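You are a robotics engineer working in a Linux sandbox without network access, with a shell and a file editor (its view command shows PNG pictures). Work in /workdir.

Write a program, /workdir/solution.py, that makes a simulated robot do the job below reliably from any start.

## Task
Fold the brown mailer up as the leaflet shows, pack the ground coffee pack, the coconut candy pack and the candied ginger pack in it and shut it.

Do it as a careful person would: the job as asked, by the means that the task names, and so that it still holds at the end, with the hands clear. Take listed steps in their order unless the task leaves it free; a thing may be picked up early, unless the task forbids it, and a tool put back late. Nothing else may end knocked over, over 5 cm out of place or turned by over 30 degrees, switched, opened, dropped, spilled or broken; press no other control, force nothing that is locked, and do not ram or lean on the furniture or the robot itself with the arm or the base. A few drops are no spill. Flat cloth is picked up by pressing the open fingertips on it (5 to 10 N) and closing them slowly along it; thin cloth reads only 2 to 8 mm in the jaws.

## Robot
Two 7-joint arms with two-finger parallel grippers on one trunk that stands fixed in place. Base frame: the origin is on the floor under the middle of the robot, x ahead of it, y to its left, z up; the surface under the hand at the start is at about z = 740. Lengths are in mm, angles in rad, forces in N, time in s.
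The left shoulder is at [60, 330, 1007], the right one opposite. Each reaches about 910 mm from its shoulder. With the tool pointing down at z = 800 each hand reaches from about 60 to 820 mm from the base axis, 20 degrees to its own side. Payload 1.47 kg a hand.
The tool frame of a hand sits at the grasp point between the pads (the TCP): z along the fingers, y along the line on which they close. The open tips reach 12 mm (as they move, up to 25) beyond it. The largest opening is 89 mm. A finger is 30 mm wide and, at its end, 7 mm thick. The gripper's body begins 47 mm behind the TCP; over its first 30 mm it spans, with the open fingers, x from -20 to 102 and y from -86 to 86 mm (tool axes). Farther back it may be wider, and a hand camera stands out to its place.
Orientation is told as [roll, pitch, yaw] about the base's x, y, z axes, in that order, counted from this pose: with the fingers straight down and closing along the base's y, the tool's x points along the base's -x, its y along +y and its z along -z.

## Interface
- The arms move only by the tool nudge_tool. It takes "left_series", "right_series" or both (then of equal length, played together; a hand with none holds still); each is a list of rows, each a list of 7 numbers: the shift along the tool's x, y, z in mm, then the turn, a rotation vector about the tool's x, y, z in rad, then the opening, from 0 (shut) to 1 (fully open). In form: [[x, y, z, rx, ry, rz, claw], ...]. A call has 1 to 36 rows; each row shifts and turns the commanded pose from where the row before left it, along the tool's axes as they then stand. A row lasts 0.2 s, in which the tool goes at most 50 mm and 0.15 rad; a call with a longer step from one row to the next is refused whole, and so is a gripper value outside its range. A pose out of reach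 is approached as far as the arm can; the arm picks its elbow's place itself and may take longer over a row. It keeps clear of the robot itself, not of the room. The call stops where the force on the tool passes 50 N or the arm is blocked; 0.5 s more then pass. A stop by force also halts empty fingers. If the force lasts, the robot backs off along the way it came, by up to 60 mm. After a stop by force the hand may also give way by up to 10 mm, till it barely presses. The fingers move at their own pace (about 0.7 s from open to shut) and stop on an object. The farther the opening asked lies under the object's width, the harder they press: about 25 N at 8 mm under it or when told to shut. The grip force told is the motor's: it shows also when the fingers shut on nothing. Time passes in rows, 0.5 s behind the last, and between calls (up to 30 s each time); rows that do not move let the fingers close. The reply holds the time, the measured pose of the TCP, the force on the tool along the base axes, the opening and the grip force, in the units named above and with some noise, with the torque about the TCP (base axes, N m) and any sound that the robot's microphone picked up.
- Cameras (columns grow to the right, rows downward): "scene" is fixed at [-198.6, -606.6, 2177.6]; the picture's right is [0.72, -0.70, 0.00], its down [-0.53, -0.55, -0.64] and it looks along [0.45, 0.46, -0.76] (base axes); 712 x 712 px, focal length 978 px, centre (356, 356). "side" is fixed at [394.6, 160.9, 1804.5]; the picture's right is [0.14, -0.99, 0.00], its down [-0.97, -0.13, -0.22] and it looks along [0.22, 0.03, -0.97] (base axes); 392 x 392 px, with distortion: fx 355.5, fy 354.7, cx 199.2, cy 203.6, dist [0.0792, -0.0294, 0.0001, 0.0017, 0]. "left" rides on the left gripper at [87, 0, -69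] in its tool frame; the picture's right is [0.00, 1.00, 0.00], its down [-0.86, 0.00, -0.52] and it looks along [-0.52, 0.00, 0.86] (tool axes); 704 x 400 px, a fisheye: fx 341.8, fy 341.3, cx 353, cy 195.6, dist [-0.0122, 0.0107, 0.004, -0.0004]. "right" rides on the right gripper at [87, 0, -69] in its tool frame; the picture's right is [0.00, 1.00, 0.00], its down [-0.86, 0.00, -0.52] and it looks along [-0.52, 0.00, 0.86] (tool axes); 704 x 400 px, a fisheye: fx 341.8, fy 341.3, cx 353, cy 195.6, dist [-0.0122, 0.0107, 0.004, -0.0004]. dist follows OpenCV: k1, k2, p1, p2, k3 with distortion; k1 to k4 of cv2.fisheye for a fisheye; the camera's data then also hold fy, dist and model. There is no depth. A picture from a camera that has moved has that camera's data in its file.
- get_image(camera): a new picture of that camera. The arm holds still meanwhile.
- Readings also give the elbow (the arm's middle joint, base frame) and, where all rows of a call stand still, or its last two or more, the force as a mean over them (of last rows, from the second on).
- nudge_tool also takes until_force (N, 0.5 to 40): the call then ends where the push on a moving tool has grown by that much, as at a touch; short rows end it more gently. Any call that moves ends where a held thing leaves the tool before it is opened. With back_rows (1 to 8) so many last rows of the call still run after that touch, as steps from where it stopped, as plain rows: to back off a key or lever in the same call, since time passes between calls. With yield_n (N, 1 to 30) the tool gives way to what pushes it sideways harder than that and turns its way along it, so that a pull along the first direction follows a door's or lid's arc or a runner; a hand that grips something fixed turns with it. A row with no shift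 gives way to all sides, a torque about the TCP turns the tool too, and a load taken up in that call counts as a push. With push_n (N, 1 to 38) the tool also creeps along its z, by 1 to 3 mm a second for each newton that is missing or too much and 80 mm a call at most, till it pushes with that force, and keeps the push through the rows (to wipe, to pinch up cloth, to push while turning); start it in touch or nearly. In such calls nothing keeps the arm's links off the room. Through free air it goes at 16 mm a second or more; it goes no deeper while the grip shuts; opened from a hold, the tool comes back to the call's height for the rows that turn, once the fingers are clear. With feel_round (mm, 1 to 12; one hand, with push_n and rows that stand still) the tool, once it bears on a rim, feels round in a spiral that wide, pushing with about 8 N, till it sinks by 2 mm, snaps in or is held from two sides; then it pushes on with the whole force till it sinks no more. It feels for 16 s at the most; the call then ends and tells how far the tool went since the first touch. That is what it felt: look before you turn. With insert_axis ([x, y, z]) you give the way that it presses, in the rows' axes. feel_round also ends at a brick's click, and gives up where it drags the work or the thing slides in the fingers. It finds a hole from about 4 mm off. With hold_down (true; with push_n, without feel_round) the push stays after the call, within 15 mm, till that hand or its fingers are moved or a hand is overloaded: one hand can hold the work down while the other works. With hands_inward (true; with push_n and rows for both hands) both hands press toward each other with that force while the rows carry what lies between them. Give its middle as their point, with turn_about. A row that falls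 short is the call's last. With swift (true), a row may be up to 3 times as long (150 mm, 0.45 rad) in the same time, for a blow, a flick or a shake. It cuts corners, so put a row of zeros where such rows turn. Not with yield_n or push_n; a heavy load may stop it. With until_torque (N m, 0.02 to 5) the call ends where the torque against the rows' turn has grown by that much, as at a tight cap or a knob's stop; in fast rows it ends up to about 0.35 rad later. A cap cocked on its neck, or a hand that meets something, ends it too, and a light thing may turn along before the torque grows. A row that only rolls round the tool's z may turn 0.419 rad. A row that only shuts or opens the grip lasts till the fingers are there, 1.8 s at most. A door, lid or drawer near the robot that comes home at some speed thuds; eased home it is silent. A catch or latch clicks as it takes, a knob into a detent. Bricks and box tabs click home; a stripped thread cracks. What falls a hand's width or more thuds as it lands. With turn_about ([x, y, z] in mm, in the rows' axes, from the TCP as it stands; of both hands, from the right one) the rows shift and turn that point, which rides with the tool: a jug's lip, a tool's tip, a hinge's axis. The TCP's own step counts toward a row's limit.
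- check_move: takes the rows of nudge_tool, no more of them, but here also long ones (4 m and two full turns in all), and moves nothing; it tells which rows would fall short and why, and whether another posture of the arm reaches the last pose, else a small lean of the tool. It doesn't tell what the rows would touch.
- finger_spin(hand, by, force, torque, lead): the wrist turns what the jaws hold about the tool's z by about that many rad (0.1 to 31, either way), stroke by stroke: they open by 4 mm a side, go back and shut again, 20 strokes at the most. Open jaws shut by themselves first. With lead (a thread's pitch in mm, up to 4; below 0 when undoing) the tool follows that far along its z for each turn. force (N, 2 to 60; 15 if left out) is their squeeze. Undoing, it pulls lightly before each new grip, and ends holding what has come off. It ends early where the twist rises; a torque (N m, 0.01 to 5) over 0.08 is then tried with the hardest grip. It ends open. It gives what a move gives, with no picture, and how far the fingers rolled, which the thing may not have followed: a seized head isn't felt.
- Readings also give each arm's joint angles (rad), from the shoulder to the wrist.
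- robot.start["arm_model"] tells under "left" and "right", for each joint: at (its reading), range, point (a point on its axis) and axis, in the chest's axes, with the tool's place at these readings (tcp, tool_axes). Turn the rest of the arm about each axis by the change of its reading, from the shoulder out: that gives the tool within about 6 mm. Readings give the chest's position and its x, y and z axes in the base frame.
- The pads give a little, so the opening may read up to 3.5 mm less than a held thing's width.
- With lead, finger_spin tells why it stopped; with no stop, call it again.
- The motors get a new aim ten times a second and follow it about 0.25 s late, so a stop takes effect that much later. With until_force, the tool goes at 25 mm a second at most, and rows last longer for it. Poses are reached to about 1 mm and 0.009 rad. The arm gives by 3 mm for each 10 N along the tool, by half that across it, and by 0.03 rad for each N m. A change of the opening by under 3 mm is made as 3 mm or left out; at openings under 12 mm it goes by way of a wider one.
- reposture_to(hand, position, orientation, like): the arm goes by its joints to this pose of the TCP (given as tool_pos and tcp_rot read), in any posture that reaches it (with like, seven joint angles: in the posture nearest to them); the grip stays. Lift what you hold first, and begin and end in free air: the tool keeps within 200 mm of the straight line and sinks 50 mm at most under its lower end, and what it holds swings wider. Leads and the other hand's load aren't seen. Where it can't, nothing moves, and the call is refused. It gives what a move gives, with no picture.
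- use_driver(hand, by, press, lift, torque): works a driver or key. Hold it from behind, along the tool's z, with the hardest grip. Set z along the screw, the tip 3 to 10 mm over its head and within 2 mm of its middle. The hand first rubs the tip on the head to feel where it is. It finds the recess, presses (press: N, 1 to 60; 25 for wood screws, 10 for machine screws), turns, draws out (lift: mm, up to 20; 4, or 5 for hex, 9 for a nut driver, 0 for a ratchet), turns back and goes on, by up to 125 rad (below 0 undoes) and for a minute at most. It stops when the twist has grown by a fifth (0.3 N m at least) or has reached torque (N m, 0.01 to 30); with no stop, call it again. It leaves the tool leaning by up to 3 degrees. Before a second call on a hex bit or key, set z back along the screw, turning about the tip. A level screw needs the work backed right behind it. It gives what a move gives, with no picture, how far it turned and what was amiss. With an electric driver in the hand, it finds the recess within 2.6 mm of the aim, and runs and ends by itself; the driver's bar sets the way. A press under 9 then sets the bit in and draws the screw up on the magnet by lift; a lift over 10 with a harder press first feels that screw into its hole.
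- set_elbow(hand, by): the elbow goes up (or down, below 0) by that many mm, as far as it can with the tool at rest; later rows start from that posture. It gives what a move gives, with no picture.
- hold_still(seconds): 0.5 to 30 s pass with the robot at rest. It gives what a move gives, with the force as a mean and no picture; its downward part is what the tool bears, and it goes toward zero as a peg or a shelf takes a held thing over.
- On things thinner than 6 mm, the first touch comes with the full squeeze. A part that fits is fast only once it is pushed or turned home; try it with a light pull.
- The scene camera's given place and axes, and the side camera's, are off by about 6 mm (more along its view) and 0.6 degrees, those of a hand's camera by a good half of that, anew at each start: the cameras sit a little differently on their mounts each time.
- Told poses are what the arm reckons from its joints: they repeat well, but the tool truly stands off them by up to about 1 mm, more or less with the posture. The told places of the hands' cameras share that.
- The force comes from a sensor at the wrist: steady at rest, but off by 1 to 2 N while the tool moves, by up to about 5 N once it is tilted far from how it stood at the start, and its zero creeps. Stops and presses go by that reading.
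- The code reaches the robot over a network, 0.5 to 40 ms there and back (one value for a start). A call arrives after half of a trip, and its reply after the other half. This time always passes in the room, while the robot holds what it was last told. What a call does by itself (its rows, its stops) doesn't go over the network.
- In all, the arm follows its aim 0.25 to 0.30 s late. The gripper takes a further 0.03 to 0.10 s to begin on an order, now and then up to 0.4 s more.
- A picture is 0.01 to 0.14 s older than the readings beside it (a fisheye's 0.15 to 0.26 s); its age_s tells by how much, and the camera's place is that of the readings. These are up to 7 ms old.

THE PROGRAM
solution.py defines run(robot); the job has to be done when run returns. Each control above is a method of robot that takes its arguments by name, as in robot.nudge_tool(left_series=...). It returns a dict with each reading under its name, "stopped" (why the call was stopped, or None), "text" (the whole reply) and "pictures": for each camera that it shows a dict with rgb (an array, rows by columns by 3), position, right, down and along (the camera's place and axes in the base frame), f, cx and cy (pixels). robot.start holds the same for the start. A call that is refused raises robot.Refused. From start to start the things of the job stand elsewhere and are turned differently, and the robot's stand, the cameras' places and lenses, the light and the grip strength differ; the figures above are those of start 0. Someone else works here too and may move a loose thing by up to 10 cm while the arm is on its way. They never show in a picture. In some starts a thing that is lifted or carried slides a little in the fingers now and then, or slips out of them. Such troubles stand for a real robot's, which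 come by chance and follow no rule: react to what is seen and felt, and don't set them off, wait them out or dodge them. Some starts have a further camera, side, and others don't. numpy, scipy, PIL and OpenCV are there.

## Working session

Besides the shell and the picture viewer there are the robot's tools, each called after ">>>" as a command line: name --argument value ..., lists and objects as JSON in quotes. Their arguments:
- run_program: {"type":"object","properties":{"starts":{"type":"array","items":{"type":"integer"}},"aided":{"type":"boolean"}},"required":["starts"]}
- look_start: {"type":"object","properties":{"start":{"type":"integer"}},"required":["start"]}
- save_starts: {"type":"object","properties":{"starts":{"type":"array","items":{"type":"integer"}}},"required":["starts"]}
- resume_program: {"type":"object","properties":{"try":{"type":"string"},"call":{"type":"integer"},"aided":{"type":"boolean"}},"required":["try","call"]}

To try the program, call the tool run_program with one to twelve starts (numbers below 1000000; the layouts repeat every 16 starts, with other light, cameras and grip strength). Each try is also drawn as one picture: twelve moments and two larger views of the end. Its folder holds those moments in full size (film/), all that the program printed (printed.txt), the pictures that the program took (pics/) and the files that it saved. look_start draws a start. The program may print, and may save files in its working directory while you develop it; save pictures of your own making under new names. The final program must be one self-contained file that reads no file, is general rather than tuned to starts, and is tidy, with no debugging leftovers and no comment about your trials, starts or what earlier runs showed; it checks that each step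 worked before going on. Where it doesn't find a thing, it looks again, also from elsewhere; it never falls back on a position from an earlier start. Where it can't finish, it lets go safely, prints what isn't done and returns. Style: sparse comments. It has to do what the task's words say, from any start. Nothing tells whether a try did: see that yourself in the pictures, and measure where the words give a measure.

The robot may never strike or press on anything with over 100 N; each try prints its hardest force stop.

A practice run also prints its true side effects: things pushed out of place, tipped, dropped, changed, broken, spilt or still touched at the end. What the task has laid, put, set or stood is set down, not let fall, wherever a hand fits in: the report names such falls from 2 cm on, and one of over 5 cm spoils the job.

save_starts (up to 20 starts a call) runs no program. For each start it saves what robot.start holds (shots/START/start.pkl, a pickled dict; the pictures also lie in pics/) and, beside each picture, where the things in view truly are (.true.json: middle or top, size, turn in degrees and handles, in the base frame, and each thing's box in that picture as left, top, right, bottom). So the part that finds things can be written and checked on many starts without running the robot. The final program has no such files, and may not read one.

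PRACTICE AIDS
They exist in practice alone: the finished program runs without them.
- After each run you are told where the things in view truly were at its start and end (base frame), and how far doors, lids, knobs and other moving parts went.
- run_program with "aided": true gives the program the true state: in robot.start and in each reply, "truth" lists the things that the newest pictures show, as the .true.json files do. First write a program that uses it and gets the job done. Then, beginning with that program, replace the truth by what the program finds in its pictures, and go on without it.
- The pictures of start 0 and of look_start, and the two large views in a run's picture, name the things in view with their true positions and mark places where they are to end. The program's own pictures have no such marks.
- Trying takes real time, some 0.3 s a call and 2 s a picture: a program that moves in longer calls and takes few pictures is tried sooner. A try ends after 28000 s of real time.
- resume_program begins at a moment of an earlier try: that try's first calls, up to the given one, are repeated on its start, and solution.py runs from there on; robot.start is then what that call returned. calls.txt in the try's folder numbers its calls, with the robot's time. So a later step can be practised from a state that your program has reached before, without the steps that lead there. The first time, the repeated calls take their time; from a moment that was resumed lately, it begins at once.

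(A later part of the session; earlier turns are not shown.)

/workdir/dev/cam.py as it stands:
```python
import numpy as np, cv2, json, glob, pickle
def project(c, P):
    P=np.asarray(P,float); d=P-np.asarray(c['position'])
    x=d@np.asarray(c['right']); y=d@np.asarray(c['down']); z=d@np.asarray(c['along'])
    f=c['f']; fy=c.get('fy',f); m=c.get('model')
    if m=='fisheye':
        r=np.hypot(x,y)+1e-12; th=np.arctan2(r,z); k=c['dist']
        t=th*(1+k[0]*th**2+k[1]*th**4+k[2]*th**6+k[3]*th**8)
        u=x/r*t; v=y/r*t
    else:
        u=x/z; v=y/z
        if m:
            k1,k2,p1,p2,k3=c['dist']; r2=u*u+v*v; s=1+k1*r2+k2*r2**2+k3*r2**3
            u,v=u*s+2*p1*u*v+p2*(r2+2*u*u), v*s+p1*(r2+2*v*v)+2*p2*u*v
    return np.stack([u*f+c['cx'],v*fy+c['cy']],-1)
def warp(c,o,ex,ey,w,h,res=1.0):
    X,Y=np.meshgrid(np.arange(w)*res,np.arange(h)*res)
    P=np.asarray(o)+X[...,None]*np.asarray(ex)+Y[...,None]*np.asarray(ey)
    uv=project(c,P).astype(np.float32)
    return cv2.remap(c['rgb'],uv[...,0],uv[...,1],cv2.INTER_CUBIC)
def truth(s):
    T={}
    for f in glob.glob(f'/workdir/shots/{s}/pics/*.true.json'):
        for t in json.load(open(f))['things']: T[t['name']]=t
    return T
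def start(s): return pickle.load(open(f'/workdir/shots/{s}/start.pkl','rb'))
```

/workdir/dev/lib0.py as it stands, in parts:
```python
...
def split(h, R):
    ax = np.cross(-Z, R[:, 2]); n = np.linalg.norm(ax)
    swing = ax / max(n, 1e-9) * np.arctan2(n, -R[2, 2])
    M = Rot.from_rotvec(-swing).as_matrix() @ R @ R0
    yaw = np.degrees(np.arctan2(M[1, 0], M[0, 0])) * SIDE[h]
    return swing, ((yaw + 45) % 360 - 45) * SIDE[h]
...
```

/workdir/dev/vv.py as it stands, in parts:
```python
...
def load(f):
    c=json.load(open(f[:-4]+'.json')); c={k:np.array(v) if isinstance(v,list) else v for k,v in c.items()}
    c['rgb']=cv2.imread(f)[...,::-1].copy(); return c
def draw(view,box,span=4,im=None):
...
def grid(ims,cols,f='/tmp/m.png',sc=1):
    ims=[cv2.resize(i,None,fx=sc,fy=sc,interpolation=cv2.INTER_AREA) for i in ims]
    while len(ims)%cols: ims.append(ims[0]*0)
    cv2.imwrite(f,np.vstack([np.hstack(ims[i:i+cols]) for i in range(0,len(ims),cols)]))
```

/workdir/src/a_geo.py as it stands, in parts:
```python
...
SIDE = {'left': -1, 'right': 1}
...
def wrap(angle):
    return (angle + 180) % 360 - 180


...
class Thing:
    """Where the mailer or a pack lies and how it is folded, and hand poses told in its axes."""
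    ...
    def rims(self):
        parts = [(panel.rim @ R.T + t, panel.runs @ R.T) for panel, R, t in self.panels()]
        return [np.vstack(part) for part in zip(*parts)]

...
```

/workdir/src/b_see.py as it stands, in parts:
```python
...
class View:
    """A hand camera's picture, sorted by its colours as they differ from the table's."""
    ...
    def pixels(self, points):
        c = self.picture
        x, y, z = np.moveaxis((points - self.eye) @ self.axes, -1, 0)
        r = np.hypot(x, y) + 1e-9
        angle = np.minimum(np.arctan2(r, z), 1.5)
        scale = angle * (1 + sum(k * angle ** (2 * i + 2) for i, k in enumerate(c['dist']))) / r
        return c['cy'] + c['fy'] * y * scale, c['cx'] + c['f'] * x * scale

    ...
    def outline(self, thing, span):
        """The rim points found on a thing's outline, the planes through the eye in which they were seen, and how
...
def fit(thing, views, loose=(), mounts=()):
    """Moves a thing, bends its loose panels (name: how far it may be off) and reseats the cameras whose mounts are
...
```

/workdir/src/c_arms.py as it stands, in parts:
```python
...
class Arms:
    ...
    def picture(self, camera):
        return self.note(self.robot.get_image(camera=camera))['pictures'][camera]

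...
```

>>> run_program --starts '[7,6]' --aided true

```text
start 7: the program crashed; ended at 872 s after 581 calls; force stops 0; side effects: none; picture: runs/047_start7/film.png
truly, at the start (base frame, mm): brown mailer middle [572.0, 72.0, 741.0], turned -87.0 degrees; ground coffee pack middle [580.0, 370.0, 751.0], turned 35.0 degrees; brown mailer inside top [576.0, 72.0, 743.0], turned -87.0 degrees; coconut candy pack middle [694.0, -144.0, 751.0], turned -159.0 degrees; candied ginger pack middle [524.0, -211.0, 751.0], turned 161.0 degrees; brown mailer left inner wall middle [564.0, 261.0, 741.0], turned to 0.0 degrees (shut 90.0, open 0.0); brown mailer left wall top middle [565.0, 232.0, 741.0], turned to -0.0 degrees (shut 90.0, open 0.0); brown mailer left back ear middle [644.0, 198.0, 741.0], turned to 0.0 degrees (shut 90.0, open 0.0); brown mailer left outer wall middle [567.0, 202.0, 741.0], turned to -0.0 degrees (shut 90.0, open 0.0); brown mailer left lid wing middle [722.0, 190.0, 741.0], turned to 0.0 degrees (shut 90.0, open 0.0); brown mailer left front ear middle [490.0, 191.0, 741.0], turned to -0.0 degrees (shut 90.0, open 0.0); brown mailer back wall middle [650.0, 76.0, 741.0], turned to -0.0 degrees (shut 90.0, open 0.0); brown mailer lid middle [727.0, 79.0, 741.0], turned to -0.0 degrees (shut 90.0, open 0.0); brown mailer front wall middle [495.0, 69.0, 741.0], turned to 0.0 degrees (shut 90.0, open 0.0); brown mailer right front ear middle [501.0, -53.0, 741.0], turned to -0.0 degrees (shut 90.0, open 0.0); brown mailer tuck flap middle [799.0, 82.0, 741.0], turned to -0.0 degrees (shut 90.0, open 0.0)
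truly, at the end (base frame, mm): brown mailer middle [500.0, -1.0, 741.0], turned -90.0 degrees; ground coffee pack middle [505.0, 56.0, 754.0], turned -90.0 degrees; brown mailer inside top [504.0, -1.0, 743.0], turned -90.0 degrees; coconut candy pack middle [504.0, -1.0, 754.0], turned -90.0 degrees; candied ginger pack middle [503.0, -57.0, 754.0], turned -90.0 degrees; brown mailer right wall top middle [500.0, -101.0, 794.0], turned to 93.3 degrees (shut 90.0, open 0.0); brown mailer right front ear middle [471.0, -101.0, 767.0], turned to 89.4 degrees (shut 90.0, open 0.0); brown mailer right outer wall middle [500.0, -104.0, 768.0], turned to 89.5 degrees (shut 90.0, open 0.0); brown mailer right inner wall middle [500.0, -97.0, 768.0], turned to 85.9 degrees (shut 90.0, open 0.0); brown mailer right lid wing middle [501.0, -91.0, 773.0], turned to 97.0 degrees (shut 90.0, open 0.0); brown mailer left wall top middle [500.0, 99.0, 795.0], turned to 87.4 degrees (shut 90.0, open 0.0); brown mailer right back ear middle [529.0, -101.0, 766.0], turned to 89.4 degrees (shut 90.0, open 0.0); brown mailer left front ear middle [471.0, 99.0, 767.0], turned to 89.4 degrees (shut 90.0, open 0.0); brown mailer left outer wall middle [500.0, 103.0, 768.0], turned to 89.5 degrees (shut 90.0, open 0.0); brown mailer left inner wall middle [500.0, 95.0, 769.0], turned to 91.8 degrees (shut 90.0, open 0.0); brown mailer left lid wing middle [501.0, 89.0, 773.0], turned to 95.8 degrees (shut 90.0, open 0.0)
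truly, parts that move: brown mailer left inner wall turns from 90 (shut) to 0 (open) degrees: 0 at the start, 0 to 112 on the way, 91.8 at the end; brown mailer left wall top turns from 90 (shut) to 0 (open) degrees: -0 at the start, -0.2 to 90.8 on the way, 87.4 at the end; brown mailer left back ear turns from 90 (shut) to 0 (open) degrees: 0 at the start, -8.9 to 154 on the way, 89.4 at the end; brown mailer left outer wall turns from 90 (shut) to 0 (open) degrees: -0 at the start, -0.2 to 90.5 on the way, 89.5 at the end; brown mailer left lid wing turns from 90 (shut) to 0 (open) degrees: 0 at the start, 0 to 172 on the way, 95.8 at the end; brown mailer left front ear turns from 90 (shut) to 0 (open) degrees: -0 at the start, -8.5 to 159.9 on the way, 89.4 at the end; brown mailer back wall turns from 90 (shut) to 0 (open) degrees: -0 at the start, -0 to 140.3 on the way, 91.3 at the end; brown mailer lid turns from 90 (shut) to 0 (open) degrees: -0 at the start, -7.6 to 91.4 on the way, 91.4 at the end
 w0.0 r:[ 19.9 -15.3  87.7] F[ 0.9 -3.5  3.3] w46.3 | [501.0, -1.0, 741.0] -90.0 0 f=90 l=50 t=112 lfe=89 lbe=89 lw=96 lo=90 lt=87 li=92 rw=97 rt=93
[559] shut:1003 t=848 l:[-97.8 -10.5  58.5] F[-1.   0.4 18.3] w0.0 r:[ 19.5 -16.8  78.7] F[ 0.8 -2.2  3.5] w46.8 | [501.0, -1.0, 741.0] -90.0 0 f=90 l=56 t=114 lfe=89 lbe=89 lw=96 lo=90 lt=87 li=92 rw=97 rt=93
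[562] shut:1003 t=850 l:[-97.8 -10.5  58.5] F[-1.1  0.4 18.4] w0.0 r:[ 19.6 -18.9  70.4] F[ 0.5 -1.2  5. ] w49.6 | [501.0, -1.0, 741.0] -90.0 0 f=90 l=61 t=114 lfe=89 lbe=89 lw=96 lo=90 lt=87 li=92 rw=97 rt=93
[563]   stop: stopped in row 5 (right hand): the held thing left the tool; the commanded pose is now the
[566] shut:1005 t=853 l:[-97.1 -10.7  58.2] F[-0.4  0.5 21.9] w0.0 r:[ 20.5 -33.9  68.1] F[-0.1  2.2  2.8] w49.1 | [501.0, -1.0, 741.0] -90.0 0 f=89 l=72 t=102 lfe=90 lbe=90 lw=96 lo=90 lt=87 li=92 rw=97 rt=93
[572] shut:1008 t=859 r:[ 19.9 -35.   52.9] F[ 0.3 -0.4  4.1] w48.9 | [500.0, -1.0, 741.0] -90.0 0 f=89 b=91 l=91 t=88 lo=90 lt=87 rfe=89 rw=97 ro=90 rt=93 ri=86
[575] shut:1009 t=861 r:[ 19.3 -36.   66.3] F[ 0.1 -0.  -0.1] w48.4 | [500.0, -1.0, 741.0] -90.0 0 f=89 b=91 l=91 t=88 lo=90 lt=87 rfe=89 rw=97 ro=90 rt=93 ri=86
[580] look56 mailer x2 share 1.00 [499.9   0.4] -90.1 f=90 b=93 l=90 t=90 lfe=90 lbe=90 lw=90 lo=90 lt=90 li=90 rfe=90 rbe=90 rw=90 ro=91 rt=90 ri=90 ERR [-0.1  1.4] -0.1 TRUE lfe=89 lbe=89 lw=96 lo=90 lt=87 li=92 rfe=89 rw=97 ro=90 rt=93 ri=86 tilt 0 USED TRUTH
[580] mounts {'left': array([ 3.6,  0.8, -3.6, -0.4,  0.4,  0.3]), 'right': array([-2. , -0.5, -2.3, -0.2,  0.1,  0.3])}
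[581]   note: ['right hand out of reach, approached as far as the arm can: row 4 (row 4: joint 1, 7 at its end (1 is at the shoulder); short by 36.0 mm and 0.017 rad)']
Traceback (most recent call last):
  File "solution.py", line 1155, in run
    job.arms.move({hand: [home(hand)] for hand in SIDE})
    ~~~~~~~~~~~~~^^^^^^^^^^^^^^^^^^^^^^^^^^^^^^^^^^^^^^^
  File "solution.py", line 1110, in moved
    out = _move(self, ways, step, turn, wait, **options)
  File "solution.py", line 451, in move
    raise Trouble(why)
<run_path>.Trouble: right hand out of reach, approached as far as the arm can: row 4 (row 4: joint 1, 7 at its end (1 is at the shoulder); short by 36.0 mm and 0.017 rad)

start 6: the program ran to its end; ended at 78 s after 57 calls; force stops 0; side effects: sh candy on the floor; sh ginger is still touched; sh candy was dropped, not set down; picture: runs/047_start6/film.png
truly, at the start (base frame, mm): brown mailer middle [685.0, -60.0, 741.0], turned 104.0 degrees; ground coffee pack middle [687.0, 341.0, 751.0], turned 26.0 degrees; brown mailer inside top [682.0, -61.0, 743.0], turned 104.0 degrees; coconut candy pack middle [880.0, -351.0, 751.0], turned -165.0 degrees; candied ginger pack middle [668.0, -361.0, 751.0], turned -4.0 degrees; brown mailer right lid wing middle [508.0, 10.0, 741.0], turned to 0.0 degrees (shut 90.0, open 0.0); brown mailer right back ear middle [582.0, 40.0, 741.0], turned to 0.0 degrees (shut 90.0, open 0.0); brown mailer right inner wall middle [640.0, 123.0, 741.0], turned to 0.0 degrees (shut 90.0, open 0.0); brown mailer right wall top middle [647.0, 95.0, 741.0], turned to 0.0 degrees (shut 90.0, open 0.0); brown mailer tuck flap middle [465.0, -115.0, 741.0], turned to -0.0 degrees (shut 90.0, open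 0.0); brown mailer right outer wall middle [654.0, 66.0, 741.0], turned to -0.0 degrees (shut 90.0, open 0.0); brown mailer lid middle [535.0, -98.0, 741.0], turned to -0.0 degrees (shut 90.0, open 0.0); brown mailer left lid wing middle [562.0, -206.0, 741.0], turned to 0.0 degrees (shut 90.0, open 0.0); brown mailer back wall middle [610.0, -79.0, 741.0], turned to -0.0 degrees (shut 90.0, open 0.0); brown mailer right front ear middle [730.0, 77.0, 741.0], turned to -0.0 degrees (shut 90.0, open 0.0); brown mailer left back ear middle [640.0, -198.0, 741.0], turned to 0.0 degrees (shut 90.0, open 0.0)
truly, at the end (base frame, mm): brown mailer middle [639.0, 26.0, 742.0], turned 167.0 degrees; ground coffee pack middle [687.0, 341.0, 751.0], turned 26.0 degrees; brown mailer inside top [638.0, 22.0, 743.0], turned 167.0 degrees; coconut candy pack middle [323.0, -607.0, 11.0], turned -173.0 degrees; candied ginger pack middle [523.0, -243.0, 946.0], turned 90.0 degrees; brown mailer right front ear middle [538.0, 129.0, 742.0], turned to 0.0 degrees (shut 90.0, open 0.0); brown mailer right outer wall middle [512.0, 56.0, 741.0], turned to -0.0 degrees (shut 90.0, open 0.0); brown mailer right wall top middle [483.0, 63.0, 741.0], turned to 0.1 degrees (shut 90.0, open 0.0); brown mailer right inner wall middle [455.0, 69.0, 742.0], turned to 0.0 degrees (shut 90.0, open 0.0); brown mailer tuck flap middle [587.0, -195.0, 742.0], turned to -0.0 degrees (shut 90.0, open 0.0); brown mailer right back ear middle [503.0, -20.0, 741.0], turned to -1.1 degrees (shut 90.0, open 0.0); brown mailer front wall middle [657.0, 102.0, 742.0], turned to 0.0 degrees (shut 90.0, open 0.0); brown mailer lid middle [604.0, -124.0, 742.0], turned to 0.0 degrees (shut 90.0, open 0.0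); brown mailer right lid wing middle [495.0, -100.0, 742.0], turned to 0.0 degrees (shut 90.0, open 0.0); brown mailer back wall middle [621.0, -50.0, 741.0], turned to 0.0 degrees (shut 90.0, open 0.0); brown mailer left lid wing middle [712.0, -150.0, 742.0], turned to 0.0 degrees (shut 90.0, open 0.0)
truly, parts that move: brown mailer right lid wing turns from 90 (shut) to 0 (open) degrees: 0 at the start, 0 to 0 on the way, 0 at the end; brown mailer right back ear turns from 90 (shut) to 0 (open) degrees: 0 at the start, -1.1 to 0 on the way, -1.1 at the end; brown mailer right inner wall turns from 90 (shut) to 0 (open) degrees: 0 at the start, 0 to 0 on the way, 0 at the end; brown mailer right wall top turns from 90 (shut) to 0 (open) degrees: 0 at the start, 0 to 0.1 on the way, 0.1 at the end; brown mailer tuck flap turns from 90 (shut) to 0 (open) degrees: -0 at the start, -0 to -0 on the way, -0 at the end; brown mailer right outer wall turns from 90 (shut) to 0 (open) degrees: -0 at the start, -0 to -0 on the way, -0 at the end; brown mailer lid turns from 90 (shut) to 0 (open) degrees: -0 at the start, -0 to -0 on the way, 0 at the end; brown mailer left lid wing turns from 90 (shut) to 0 (open) degrees: 0 at the start, 0 to 0 on the way, 0 at the end
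[2] ===== find the things t=0 edge None clicks 0
[5] look1 mailer x2 share 0.41 [687.  -60.4] 103.6  ERR [ 2.  -0.3] -0.5 TRUE  tilt 0 USED TRUTH
[11] look2 mailer x4 share 0.39 [685.6 -61.7] 103.5  ERR [ 0.6 -1.3] -0.5 TRUE  tilt 0 USED TRUTH
[11] look3 coffee pack x4 share 0.60 [689.4 344.3] 206.2  ERR [2.4 3.3] 0.2 TRUE  tilt 0 USED TRUTH
[11] look4 coconut pack x4 share 0.48 [ 883.6 -355.2] 196.5  ERR [ 3.6 -4.2] 1.5 TRUE  tilt 0 USED TRUTH
[11] look5 ginger pack x4 share 0.71 [ 671.2 -361.9] -4.2  ERR [ 3.2 -0.9] -0.2 TRUE  tilt 0 USED TRUTH
[11] ===== set the coffee pack aside t=8 edge 531 clicks 0
[11] ===== set the coconut pack aside t=8 edge 531 clicks 0
[14] look6 coconut pack x1 share 1.00 [ 879.1 -349.3] -164.6  ERR [-0.9  1.7] 0.4 TRUE  tilt 0 USED TRUTH
[16] take:764 t=22 r:[-328.4 -112.9   18.5] F[-0.5 -0.2  0.2] w88.7
[18] look7 coconut pack x1 share 0.84 [ 878.8 -349.7] -164.6  ERR [-1.2  1.3] 0.4 TRUE  tilt 0 USED TRUTH
[21]   stop: stopped in row 7 (right hand): the force on the tool changed by as much as was asked; the 
[21] park:789 t=30 r:[-444.7  198.    14.3] F[-0.6  0.2  0.7] w69.8
[23] ===== set the ginger pack aside t=33 edge 531 clicks 0
[24]   note: ['heard: thud, thud']
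[26] look8 ginger pack x1 share 0.86  NONE TRUE  tilt 0 USED TRUTH
[28] take:764 t=40 r:[-285.7   90.5   16.3] F[-0.6 -0.2  0. ] w74.1
[30] look9 ginger pack x1 share 0.93  NONE TRUE  tilt 0 USED TRUTH
[33] park:789 t=46 r:[-337.6  172.4   10.4] F[-0.6 -0.1  2.4] w43.7
[35] ===== bring the blank to the edge t=50 edge 531 clicks 0
[38] look10 mailer x2 share 0.76 [687.3 -60.3] 104.0  ERR [2.3 0.1] 0.1 TRUE  tilt 0 USED TRUTH
[40] press:485 t=60 l:[102.5   0.1   5.7] F[0.2 0.  0.2] w88.3
[48] slide_to_edge:834 t=69 l:[133.8 121.3   2.6] F[-0.2 -2.8  8.2] w89.9 | [640.0, 26.0, 742.0] 167.0 0 
[49]   stop: stopped in row 2 (left hand): the held thing left the tool; the commanded pose is now the 
[54] look11 mailer x2 share 0.09  NONE TRUE  tilt 0 USED TRUTH
[54] TROUBLE the blank lies out of reach ['slide_to_edge:831', 'stroke:537']
[57] [638.8  26.1 740. ]
```

```bash
cd /workdir; ls -la --time-style=full-iso runs/047_start7/state0002.pkl runs/047_start7/printed.txt runs/047_start6/state0002.pkl runs/047_start6/printed.txt; grep -E 'look|=====|stop|note' runs/047_start7/printed.txt | cut -c1-250 | sed 's/ USED TRUTH//; s/tilt 0//; s/stopped in //'
```

```text
-rw-r--r-- 1 agent agent  2086 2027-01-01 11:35:11.033358196 +0000 runs/047_start6/printed.txt
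-rw-r--r-- 1 agent agent  1276 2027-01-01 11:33:18.451379111 +0000 runs/047_start6/state0002.pkl
-rw-r--r-- 1 agent agent 24044 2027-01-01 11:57:34.405414857 +0000 runs/047_start7/printed.txt
-rw-r--r-- 1 agent agent  1276 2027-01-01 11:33:18.544772458 +0000 runs/047_start7/state0002.pkl
[2] ===== find the things t=0 edge None clicks 0
[5] look1 mailer x2 share 0.52 [568.7  67.3] -87.6  ERR [-3.7 -4.7] -0.1 TRUE  
[11] look2 mailer x4 share 0.34 [568.8  71.7] -87.6  ERR [-3.6 -0.3] -0.1 TRUE  
[11] look3 coffee pack x4 share 0.64 [577.6 371.6] 35.4  ERR [-2.4  1.6] 0.4 TRUE  
[11] look4 coconut pack x4 share 0.62 [ 695.2 -144.9] 17.4  ERR [ 1.2 -0.9] -3.6 TRUE  
[11] look5 ginger pack x4 share 0.53 [ 527.6 -213.7] -18.1  ERR [ 3.6 -2.7] 0.9 TRUE  
[11] ===== set the coffee pack aside t=9 edge 429 clicks 0
[14] look6 coffee pack x1 share 0.78 [578.5 370.6] 35.8  ERR [-1.5  0.6] 0.8 TRUE  
[18] look7 coffee pack x1 share 0.86 [577.6 371.6] 35.2  ERR [-2.4  1.6] 0.2 TRUE  
[21]   stop: row 6 (left hand): the force on the tool changed by as much as was asked; the c
[23] ===== set the coconut pack aside t=30 edge 429 clicks 0
[26] look8 coconut pack x1 share 0.88 [ 692.5 -147.6] -158.1  ERR [-1.5 -3.6] 0.9 TRUE  
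[30] look9 coconut pack x1 share 0.97 [ 693.5 -147.8] -158.6  ERR [-0.5 -3.8] 0.4 TRUE  
[33]   stop: row 6 (right hand): the force on the tool changed by as much as was asked; the 
[35] ===== set the ginger pack aside t=51 edge 429 clicks 0
[38] look10 ginger pack x1 share 0.76  NONE TRUE  
[42] look11 ginger pack x1 share 0.68 [ 520.8 -212.5] 161.5  ERR [-3.2 -1.5] 0.5 TRUE  
[45]   stop: row 6 (right hand): the force on the tool changed by as much as was asked; the 
[47] ===== bring the blank to the edge t=70 edge 429 clicks 0
[50] look12 mailer x2 share 0.81 [574.   70.9] -87.5  ERR [ 1.7 -1.2] 0.0 TRUE  
[64] look13 mailer x2 share 0.46 [499.6  19.3] -84.1  ERR [ 0.6 -0.9] -0.2 TRUE  
[78] look14 mailer x2 share 0.79 [479.8  26.3] -91.7  ERR [ 1.2 -0.3] 0.2 TRUE  
[78] ===== set up the cameras t=107 edge 429 clicks 0
[81] look15 mailer x2 share 0.72 [479.1  25.4] -91.8  ERR [ 0.5 -1.1] 0.1 TRUE  
[90] ===== crease the back wall t=116 edge 429 clicks 0
[93] look16 mailer x2 share 0.61 [476.8  26.8] -91.9  ERR [-1.8  0.2] 0.0 TRUE  
[103] look17 mailer x1 share 0.82 [478.2  26.3] -92.1  ERR [-0.8 -0.3] -0.0 TRUE  
[125] look18 mailer x1 share 0.85 [477.7  24.7] -91.8 b=28 ERR [-0.7 -1.7] 0.1 TRUE b=28 
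[139] look19 mailer x2 share 0.61 [476.3  26.9] -92.3 b=54 ERR [-1.3  0.3] -0.4 TRUE b=55 
[139] ===== fold the front wall t=208 edge 429 clicks 0
[142] look20 mailer x2 share 0.63 [476.6  26.9] -92.3 b=54 ERR [-1.   0.2] -0.4 TRUE  
[151] look21 mailer x1 share 0.64 [475.7  25.8] -91.7 b=55 ERR [-2.3 -0.8] -0.0 TRUE b=55 
[168] look22 mailer x2 share 0.68 [482.9  25.5] -90.0 f=70 b=53 ERR [ 1.9 -0.5] -0.0 TRUE  
[168] ===== fold the back wall t=260 edge 429 clicks 0
[178] look23 mailer x1 share 0.93 [479.9  24. ] -90.1 f=84 b=52 lbe=-3 ERR [-1.5 -2.3] 0.1 TRUE f=82 b=53 
[189]   stop: row 4 (left hand): the held thing left the tool; the commanded pose is now the 
[195] look24 mailer x2 share 0.84 [481.4  24.8] -91.2 f=75 b=83 ERR [-0.3 -0.2] -0.3 TRUE  
[195] ===== fold the left ears t=324 edge 429 clicks 0
[212] look25 mailer x1 share 0.78 [479.8  25.4] -91.1 f=81 b=80 ERR [0.1 1.4] -0.1 TRUE f=90 b=80 
[234] look26 mailer x2 share 0.79 [479.3  24.8] -91.0 f=82 b=74 lfe=88 lbe=89 ERR [-0.4  0.8] -0.1 TRUE lfe=89 lbe=86 
[234] ===== fold the right ears t=390 edge 429 clicks 0
[244] look27 mailer x1 share 0.91 [476.   24.5] -91.0 f=83 b=74 lfe=88 lbe=90 ERR [-1.2 -0.5] 0.1 TRUE f=90 b=73 lfe=89 lbe=86 
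[266] look28 mailer x2 share 0.77 [477.   24.6] -91.2 f=83 b=71 lfe=88 lbe=90 rfe=88 rbe=88 ERR [-1.  -0.4] -0.2 TRUE lfe=89 lbe=86 rfe=90 rbe=84 
[266] ===== fold the left side t=450 edge 429 clicks 0
[280] look29 mailer x1 share 0.80 [475.8  26.8] -91.2 f=90 b=86 lfe=90 lbe=90 rfe=90 rbe=90 ERR [-1.8  1.3] -0.4 TRUE f=93 b=85 lfe=89 rfe=90 rbe=90 
[285] look30 mailer x1 share 0.74 [454.2  20.6] -79.6 f=90 b=86 lfe=90 lbe=90 rfe=90 rbe=90 ERR [-2.5  1. ] -0.4 TRUE f=93 b=85 rfe=90 rbe=90 
[319]   note: ['heard: click']
[325] look31 mailer x1 share 0.88 [453.7  20.7] -79.2 f=90 b=86 lfe=90 lbe=90 lo=91 lt=90 li=90 rfe=90 rbe=91 ERR [-2.3  1.9] -0.3 TRUE f=92 b=86 lfe=90 lbe=90 lo=90 lt=90 li=89 rfe=90 rbe=90 
[331] look32 mailer x2 share 0.63 [453.9  18.6] -79.0 f=90 b=89 lfe=90 lbe=90 lo=94 lt=90 li=90 rfe=90 rbe=89 ERR [-0.5 -0.6] -0.6 TRUE f=91 b=88 lfe=89 lbe=89 lo=90 lt=90 li=89 rfe=90 rbe=84 
[331] ===== fold the right side t=526 edge 429 clicks 1
[337] look33 mailer x1 share 0.74 [455.   18.7] -79.2 f=90 b=89 lfe=90 lbe=90 lo=90 lt=90 li=90 rfe=90 rbe=90 ERR [0.4 0.7] -0.5 TRUE f=91 b=88 lfe=90 lbe=90 lo=90 lt=90 li=90 rfe=90 
[342] look34 mailer x1 share 0.75 [454.2  -0.5] -102.3 f=90 b=88 lfe=90 lbe=90 lo=89 lt=90 li=90 rfe=90 rbe=90 ERR [-0.4 -1.8] -0.4 TRUE f=91 b=88 lfe=90 lbe=90 lo=90 lt=90 li=90 
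[364]   note: ['heard: click']
[382] look35 mailer x1 share 0.67 [449.2  -1.6] -102.1 f=90 b=90 lfe=90 lbe=90 lo=92 lt=90 li=90 rfe=90 rbe=90 ro=89 rt=90 ri=90 ERR [-5.2 -2.4] -0.1 TRUE f=90 b=89 lfe=90 lbe=90 lo=90 lt=91 li=90 rfe=89 rbe=89 ro=90 rt=95 ri=84 
[387] look36 mailer x1 share 0.95 [507.5   0.4] -89.7 f=90 b=90 lfe=90 lbe=90 lo=88 lt=90 li=90 rfe=90 rbe=90 ro=90 rt=90 ri=90 ERR [3.7 0.6] 0.2 TRUE f=90 b=89 lfe=90 lbe=90 lo=90 lt=91 li=90 ri=84 
[393] look37 mailer x2 share 0.77 [504.9   1.4] -90.9 f=90 b=91 lfe=90 lbe=90 lo=91 lt=90 li=90 rfe=90 rbe=90 ro=89 rt=90 ri=90 ERR [0.7 1.2] -0.9 TRUE f=90 b=89 lfe=89 lbe=89 lo=90 lt=89 li=90 rfe=89 ro=90 rt=95 ri=84 
[393] ===== put the coffee pack in t=596 edge 429 clicks 2
[396] look38 coffee pack x1 share 0.84 [499.2 429.6] 35.2  ERR [-0.8 -0.4] 0.2 TRUE  
[400] look39 coffee pack x1 share 0.81 [499.2 429.6] 35.1  ERR [-0.8 -0.4] 0.1 TRUE  
[405]   stop: row 6 (left hand): the force on the tool changed by as much as was asked; the c
[409] look40 mailer x1 share 0.96 [502.    6.1] -90.6 f=90 b=91 lfe=90 lbe=90 lo=90 lt=90 li=90 rfe=90 rbe=90 ro=90 rt=90 ri=90 ERR [-1.7  3.4] -0.3 TRUE f=90 b=89 lfe=89 lbe=89 lo=90 lt=90 li=90 rt=95 ri=84 
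[409] ===== put the ginger pack in t=625 edge 429 clicks 2
[412] look41 ginger pack x1 share 0.76  NONE TRUE  
[416] look42 ginger pack x1 share 0.59 [ 497.3 -538.7] 160.3  ERR [-1.7  0.3] -0.7 TRUE  
[421]   stop: row 6 (right hand): the force on the tool changed by as much as was asked; the 
[425] look43 mailer x1 share 0.89 [503.5  -2.5] -90.1 f=90 b=91 lfe=90 lbe=90 lo=90 lt=90 li=90 rfe=90 rbe=90 ro=90 rt=90 ri=90 ERR [ 0.2 -0.5] -0.0 TRUE f=90 b=89 lt=90 li=90 rfe=89 rbe=89 ro=90 rt=95 ri=84 
[425] ===== put the coconut pack in t=653 edge 429 clicks 2
[428] look44 coconut pack x1 share 1.00 [ 496.4 -390.4] -169.7  ERR [-0.6 -2.4] -0.7 TRUE  
[431] look45 coconut pack x1 share 1.00 [ 496.2 -387.7] -170.6  ERR [-0.8  0.3] -1.6 TRUE  
[435] look46 coconut pack x1 share 0.81 [ 494.3 -388.2] -169.4  ERR [-2.7 -0.2] -0.4 TRUE  
[440]   stop: row 5 (right hand): the force on the tool changed by as much as was asked; the 
[444] look47 mailer x1 share 0.93 [502.9  -4.4] -90.0 f=90 b=90 lfe=90 lbe=90 lo=88 lt=90 li=90 rfe=90 rbe=90 ro=90 rt=90 ri=90 ERR [-0.3 -2.6] 0.0 TRUE f=90 b=89 lfe=89 lbe=89 lo=90 lt=90 li=90 rfe=89 rbe=89 ro=90 rt=95 ri=84 
[447] look48 mailer x2 share 0.90 [505.2  -4.2] -89.8 f=90 b=90 lfe=90 lbe=90 lo=87 lt=90 li=90 rfe=90 rbe=90 ro=87 rt=90 ri=90 ERR [ 2.  -2.4] 0.2 TRUE f=90 b=89 lfe=89 lo=90 lt=90 li=90 rfe=89 rbe=89 ro=90 rt=95 ri=84 
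[447] ===== fold the left wing t=682 edge 429 clicks 2
[457] look49 mailer x1 share 0.94 [503.4  -1.2] -90.4 f=90 b=90 lfe=90 lbe=90 lo=90 lt=90 li=90 rfe=90 rbe=90 ro=89 rt=90 ri=90 ERR [0.1 0.8] -0.3 TRUE f=90 b=90 li=90 rfe=90 rbe=90 ro=90 rt=95 ri=86 
[471] look50 mailer x2 share 0.66 [501.4   0.6] -91.9 f=90 b=89 lfe=90 lbe=90 lw=105 lo=96 lt=90 li=90 rfe=90 rbe=90 ro=93 rt=90 ri=90 ERR [-1.7  2.9] -1.9 TRUE f=90 lfe=89 lw=96 lo=90 lt=90 li=90 rfe=89 rbe=89 ro=90 rt=93 ri=86 
[471] ===== fold the right wing t=721 edge 429 clicks 2
[480] look51 mailer x1 share 0.92 [504.9  -4.4] -89.9 f=90 b=89 lfe=90 lbe=90 lw=97 lo=89 lt=90 li=90 rfe=90 rbe=90 ro=90 rt=90 ri=90 ERR [ 1.6 -2.4] -0.0 TRUE f=90 b=89 lfe=89 lbe=89 lw=96 lo=90 lt=90 li=91 ri=86 
[494] look52 mailer x2 share 0.62 [499.   -3.4] -91.8 f=90 b=89 lfe=90 lbe=90 lw=99 lo=90 lt=90 li=90 rfe=89 rbe=90 rw=107 ro=96 rt=90 ri=90 ERR [-4.4 -1.7] -2.1 TRUE f=90 lfe=89 lbe=89 lw=96 lo=90 lt=89 li=91 rfe=89 rw=97 ro=90 rt=93 ri=86  US
[494] ===== crease the tuck flap t=758 edge 429 clicks 2
[502] look53 mailer x1 share 0.93 [504.7  -3. ] -89.5 f=90 b=89 lfe=90 lbe=90 lw=98 lo=90 lt=90 li=90 rfe=90 rbe=90 rw=103 ro=90 rt=90 ri=90 ERR [ 1.3 -0.8] 0.3 TRUE f=90 b=89 lfe=90 lbe=90 lw=96 lo=90 lt=89 li=92 ri=86 
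[525] look54 mailer x2 share 0.99 [502.2  -0.5] -90.3 f=90 b=91 t=63 lfe=90 lbe=90 lw=99 lo=89 lt=90 li=90 rfe=90 rbe=90 rw=100 ro=91 rt=90 ri=90 ERR [0.2 0.1] -0.8 TRUE t=64 lfe=89 lw=96 lo=90 lt=87 li=92 rfe=89 rw=97 ro=90 rt=93 ri=86  USED T
[525] ===== shut the lid t=814 edge 429 clicks 2
[535] look55 mailer x1 share 0.94 [503.2  -1.4] -89.8 f=90 b=91 t=62 lfe=90 lbe=90 lw=99 lo=90 lt=90 li=90 rfe=90 rbe=90 rw=102 ro=90 rt=90 ri=90 ERR [ 1.5 -0.9] -0.1 TRUE f=90 b=90 t=64 lfe=89 lbe=89 lw=96 lo=90 lt=87 li=92 rw=97 
[563]   stop: row 5 (right hand): the held thing left the tool; the commanded pose is now the
[580] look56 mailer x2 share 1.00 [499.9   0.4] -90.1 f=90 b=93 l=90 t=90 lfe=90 lbe=90 lw=90 lo=90 lt=90 li=90 rfe=90 rbe=90 rw=90 ro=91 rt=90 ri=90 ERR [-0.1  1.4] -0.1 TRUE lfe=89 lbe=89 lw=96 lo=90 lt=87 li=92 rfe=89 rw=97 ro=90 rt=93 ri=86 tilt 
[581]   note: ['right hand out of reach, approached as far as the arm can: row 4 (row 4: joint 1, 7 at its end (1 is at the shoulder); short by 36.0 mm and 0.017 rad)']
```

View /workdir/runs/047_start7/film.png

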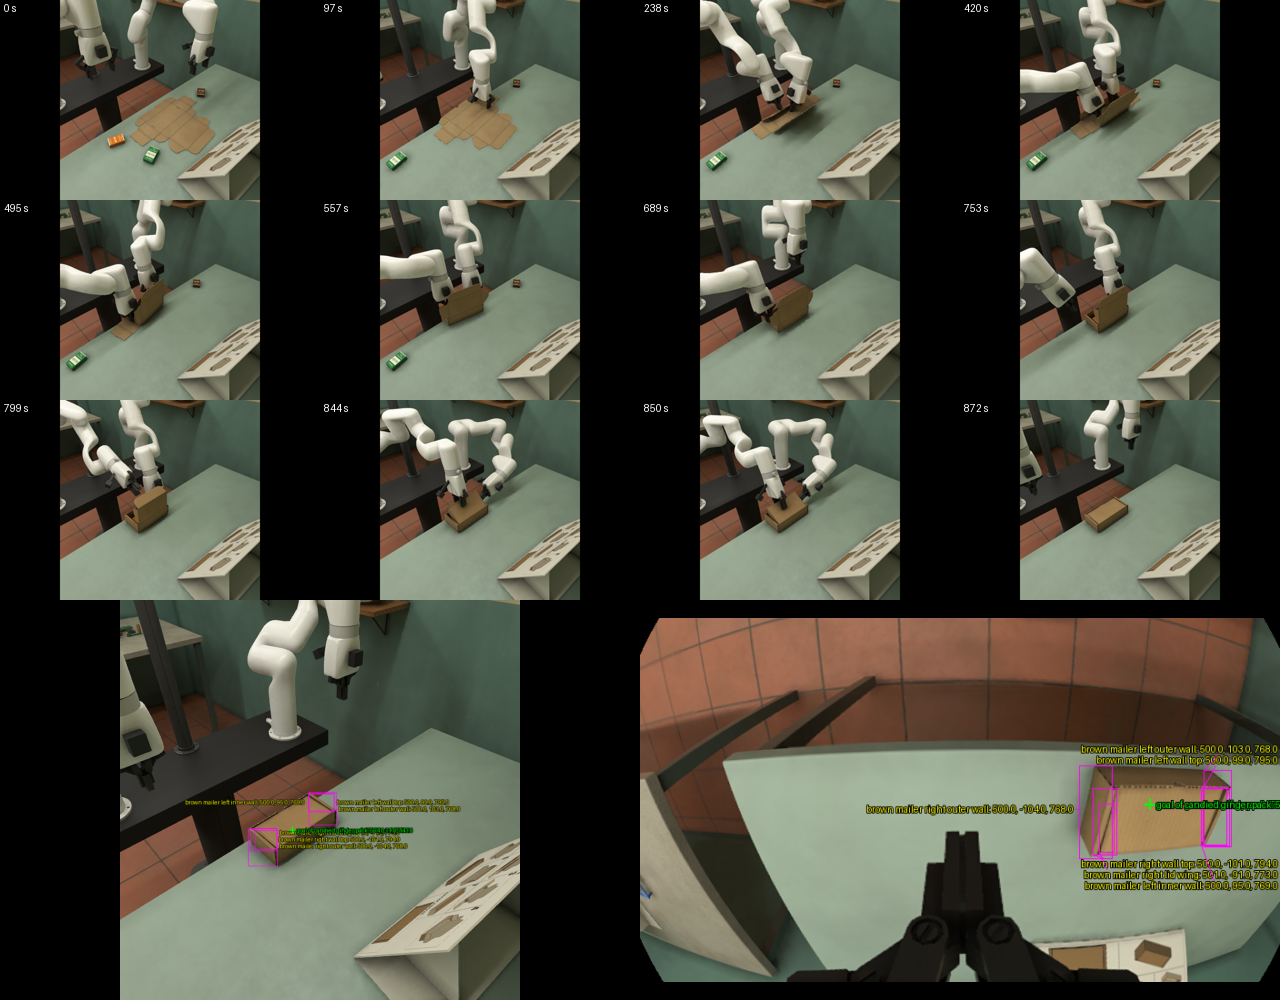

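```bash
cd /workdir/dev && cat >> vv.py <<'E'
def look(run,n,mounts=None):
    L=pickle.load(open(glob.glob(f'/workdir/runs/{run}*/look{n:03d}.pkl')[0] if isinstance(n,int) else n,'rb'))
    m=mounts or L['mounts']
    L['V']=[View(h,{**p,'rgb':cv2.imdecode(p['rgb'],1)},L['tones'][h],m[h]) for h,p in L['views']]
    L['prior']=Thing(*L['prior']); L['true']=L['true'] and Thing(*L['true']); return L
def err(a,b): return np.r_[a.origin[:2]-b.origin[:2],wrap(a.yaw-b.yaw)]
E
ls ../runs/047_start7/pics | grep -E '^0(8[0-9]|9[0-3])_.*png' | tr '\n' ' '; cat > /tmp/t.py <<'E'
import sys; sys.path.insert(0,'/workdir/dev')
from vv import *
L=look('047_start7',16)
ims=[]
b,q=fit(L['prior'],L['V'],L['loose']); print(err(b,L['true']),q)
ims+=[draw(v,b) for v in L['V']]
fs=[f for f in sorted(glob.glob('/workdir/runs/047_start7/pics/0[89]*_*t.png')) if 82<int(f.split('/')[-1][:3])<91]
print(fs)
V=[View(h,load(f),L['tones'][h],L['mounts'][h]) for f in fs for h in SIDE if h in f]
b,q=fit(L['prior'],V); print(err(b,L['true']),q)
ims+=[draw(v,b) for v in V]
grid(ims,2)
E
python3 /tmp/t.py
```

```text
087_scene.png 088_left.png 093_left.png [-1.82  0.21  0.04] 0.6138211382113821
['/workdir/runs/047_start7/pics/088_left.png']
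[-1.67 -0.97 -0.62] 1.0
```

View /tmp/m.png

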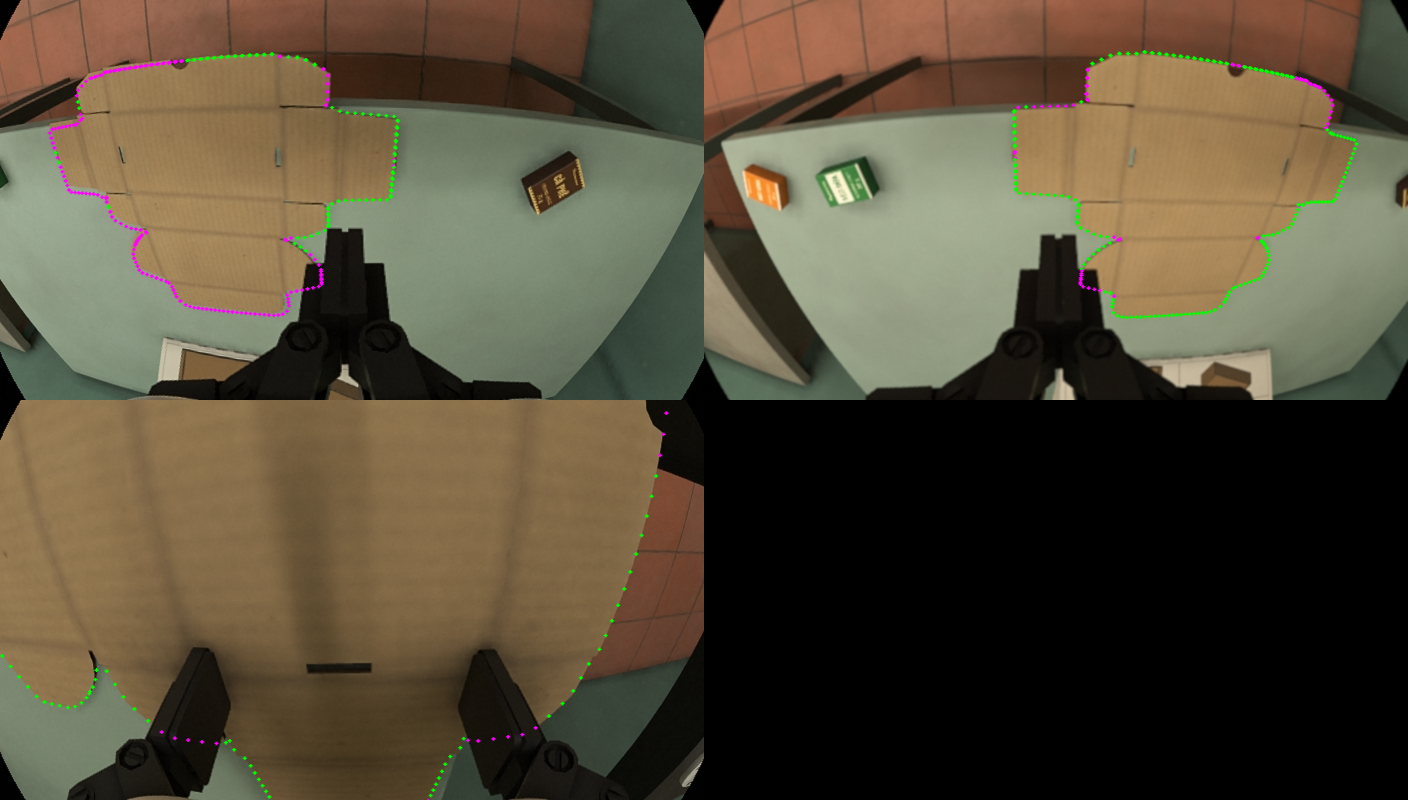

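```bash
cd /workdir; sed -n '78,96p' runs/047_start7/calls.txt | cut -c1-100; cat > /tmp/t.py <<'E'
import sys; sys.path.insert(0,'/workdir/dev')
from vv import *
fs=sorted(glob.glob('/workdir/runs/047_start7/pics/*_*t.png'))
for f in fs[:60]:
    c=json.load(open(f[:-4]+'.json'))
    if c['position'][2]>1000: print(f[-13:],np.round(c['position']),np.round(c['along'],2),c.get('age_s'),end='\n')
print(c.keys())
E
python3 /tmp/t.py | tail -22
```

```text
78 107.2 s get_image
79 108.2 s nudge_tool
80 108.3 s get_image
81 108.3 s get_image
82 109.6 s nudge_tool
83 109.6 s get_image
84 109.6 s get_image
85 112.8 s nudge_tool
86 112.8 s get_image
87 112.9 s get_image
88 116.2 s nudge_tool
89 116.3 s get_image
90 116.3 s get_image
91 122.1 s nudge_tool
92 122.2 s get_image
93 122.2 s get_image
94 130.3 s nudge_tool
95 131.6 s nudge_tool
96 133.2 s nudge_tool
100_right.png [ 326. -118. 1063.] [ 0.52 -0.02 -0.86] 0.244
/103_left.png [ 503.  109. 1054.] [ 0.01  0.52 -0.85] 0.25
104_right.png [ 497.  -58. 1053.] [-0.02 -0.52 -0.85] 0.229
/106_left.png [ 652.  170. 1072.] [-0.1   0.   -0.99] 0.244
107_right.png [ 642. -129. 1071.] [-0.11  0.01 -0.99] 0.223
/110_left.png [ 335.  196. 1048.] [ 0.52 -0.   -0.85] 0.256
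111_right.png [ 335. -146. 1050.] [ 0.51  0.   -0.86] 0.234
123_right.png [ 335. -145. 1050.] [ 0.51  0.   -0.86] 0.24
147_right.png [ 330. -145. 1048.] [ 0.52 -0.01 -0.85] 0.223
/162_left.png [ 317.  195. 1049.] [ 0.52 -0.   -0.85] 0.244
163_right.png [ 318. -144. 1050.] [ 0.51 -0.   -0.86] 0.233
/165_left.png [ 317.  195. 1050.] [ 0.52 -0.   -0.85] 0.233
166_right.png [ 316. -144. 1050.] [ 0.51 -0.   -0.86] 0.222
176_right.png [ 316. -144. 1050.] [ 0.51 -0.   -0.86] 0.227
/193_left.png [ 321.  196. 1050.] [ 0.52 -0.   -0.86] 0.257
194_right.png [ 320. -144. 1049.] [ 0.52  0.   -0.85] 0.246
205_right.png [ 322. -143. 1049.] [ 0.52 -0.   -0.86] 0.228
/223_left.png [ 308.  197. 1050.] [ 0.52 -0.   -0.86] 0.255
224_right.png [ 307. -144. 1049.] [ 0.52 -0.   -0.86] 0.234
/242_left.png [ 308.  195. 1050.] [ 0.52 -0.   -0.85] 0.259
/264_left.png [ 312.  192. 1050.] [ 0.52 -0.   -0.86] 0.251
dict_keys(['position', 'right', 'down', 'along', 'f', 'cx', 'cy', 'fy', 'dist', 'model', 'age_s'])
```

```bash
cd /workdir; cat > /tmp/t.py <<'E'
import sys; sys.path.insert(0,'/workdir/dev')
from vv import *
L=look('047_start7',16); T=L['true']
P='/workdir/runs/047_start7/pics/'
def vw(n,m):
    f=glob.glob(P+f'{n:03d}_*t.png')[0]; h='left' if 'left' in f else 'right'
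    return View(h,load(f),L['tones'][h],m[h])
print(sorted(f[-13:] for f in glob.glob(P+'09*png')))
for h,ns in (('left',(93,96,99,103,106,110)),('right',(94,97,100,104,107,111))):
    for n in ns:
        try: v=vw(n,{h:np.zeros(6)})
        except Exception as e: print(n,'x'); continue
        # single view: mount only, against truth
        m={h:np.zeros(6)}
        b,q=fit(T,[v],(),m)
        print(h,n,err(b,T),m[h],round(q,2))
E
python3 /tmp/t.py
```

```text
['/093_left.png', '/096_left.png', '/099_left.png', '094_right.png', '097_right.png']
left 93 [ 0.99 -4.32 -0.08] [ 0.02  1.58 -2.6  -0.44  0.16  0.09] 0.73
left 96 [-0.48 -5.07 -0.21] [ 0.02  0.74 -1.22 -0.47  0.13  0.08] 0.67
left 99 [ 0.12 -6.28 -0.07] [ 0.04  1.   -1.65 -0.41  0.03  0.02] 0.65
left 103 [ 8.13 -0.92  0.34] [ 0.07  1.76 -2.89  0.01 -0.05 -0.03] 0.98
left 106 [ 1.31  1.39 -0.16] [ 0.02  0.4  -3.82 -0.3   0.62  0.06] 0.71
left 110 [-3.6  -5.48 -1.35] [ 0.03  1.03 -1.65 -0.55  0.08  0.05] 0.65
right 94 [0.64 2.99 0.03] [-0.02  0.16 -0.27 -0.32  0.3   0.18] 0.88
right 97 [ 0.65  2.42 -0.07] [-0.01  0.2  -0.34 -0.35  0.36  0.22] 0.88
right 100 [ 0.17  4.12 -0.23] [-0.02 -0.03  0.04 -0.28  0.47  0.28] 0.82
right 104 [-0.01 -0.51  0.23] [-0.    0.81 -1.32 -0.06  0.03  0.02] 1.0
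right 107 [2.1  4.06 0.02] [ 0.01  0.3  -2.77  0.45 -0.49 -0.06] 0.97
right 111 [-0.85  3.63  0.18] [-0.02 -0.09  0.15 -0.28  0.36  0.22] 0.85
```

```bash
cd /workdir; cat > /tmp/t.py <<'E'
import sys; sys.path.insert(0,'/workdir/dev')
from vv import *
L=look('047_start7',16); T=L['true']
P='/workdir/runs/047_start7/pics/'
def vw(n,m):
    f=glob.glob(P+f'{n:03d}_*t.png')[0]; h='left' if 'left' in f else 'right'
    return View(h,load(f),L['tones'][h],m[h])
ims=[]
for h,n in (('left',96),('right',97),('left',106),('left',103)):
    m={h:np.zeros(6)}; v=vw(n,m); b,q=fit(T,[v],(),m)
    idx,pl,_=v.outline(b,8); Pn,R=b.rims(); miss=np.sum((Pn[idx]-v.eye)@v.axes*pl,1)
    im=v.picture['rgb'][...,::-1].copy(); im=cv2.resize(im,None,fx=1.4,fy=1.4)
    for i,mm,p in zip(idx,miss,pl):
        a=np.array(v.pixels(Pn[i]))[::-1]*1.4; e=np.array(v.pixels(Pn[i]-6*mm*(v.axes@p)))[::-1]*1.4
        cv2.line(im,tuple(map(int,a)),tuple(map(int,e)),(255,0,0),1,cv2.LINE_AA); cv2.circle(im,tuple(map(int,a)),1,(0,0,255),-1)
    ims.append(im)
grid(ims,2,sc=0.8)
E
python3 /tmp/t.py
```

```text
(no output)
```

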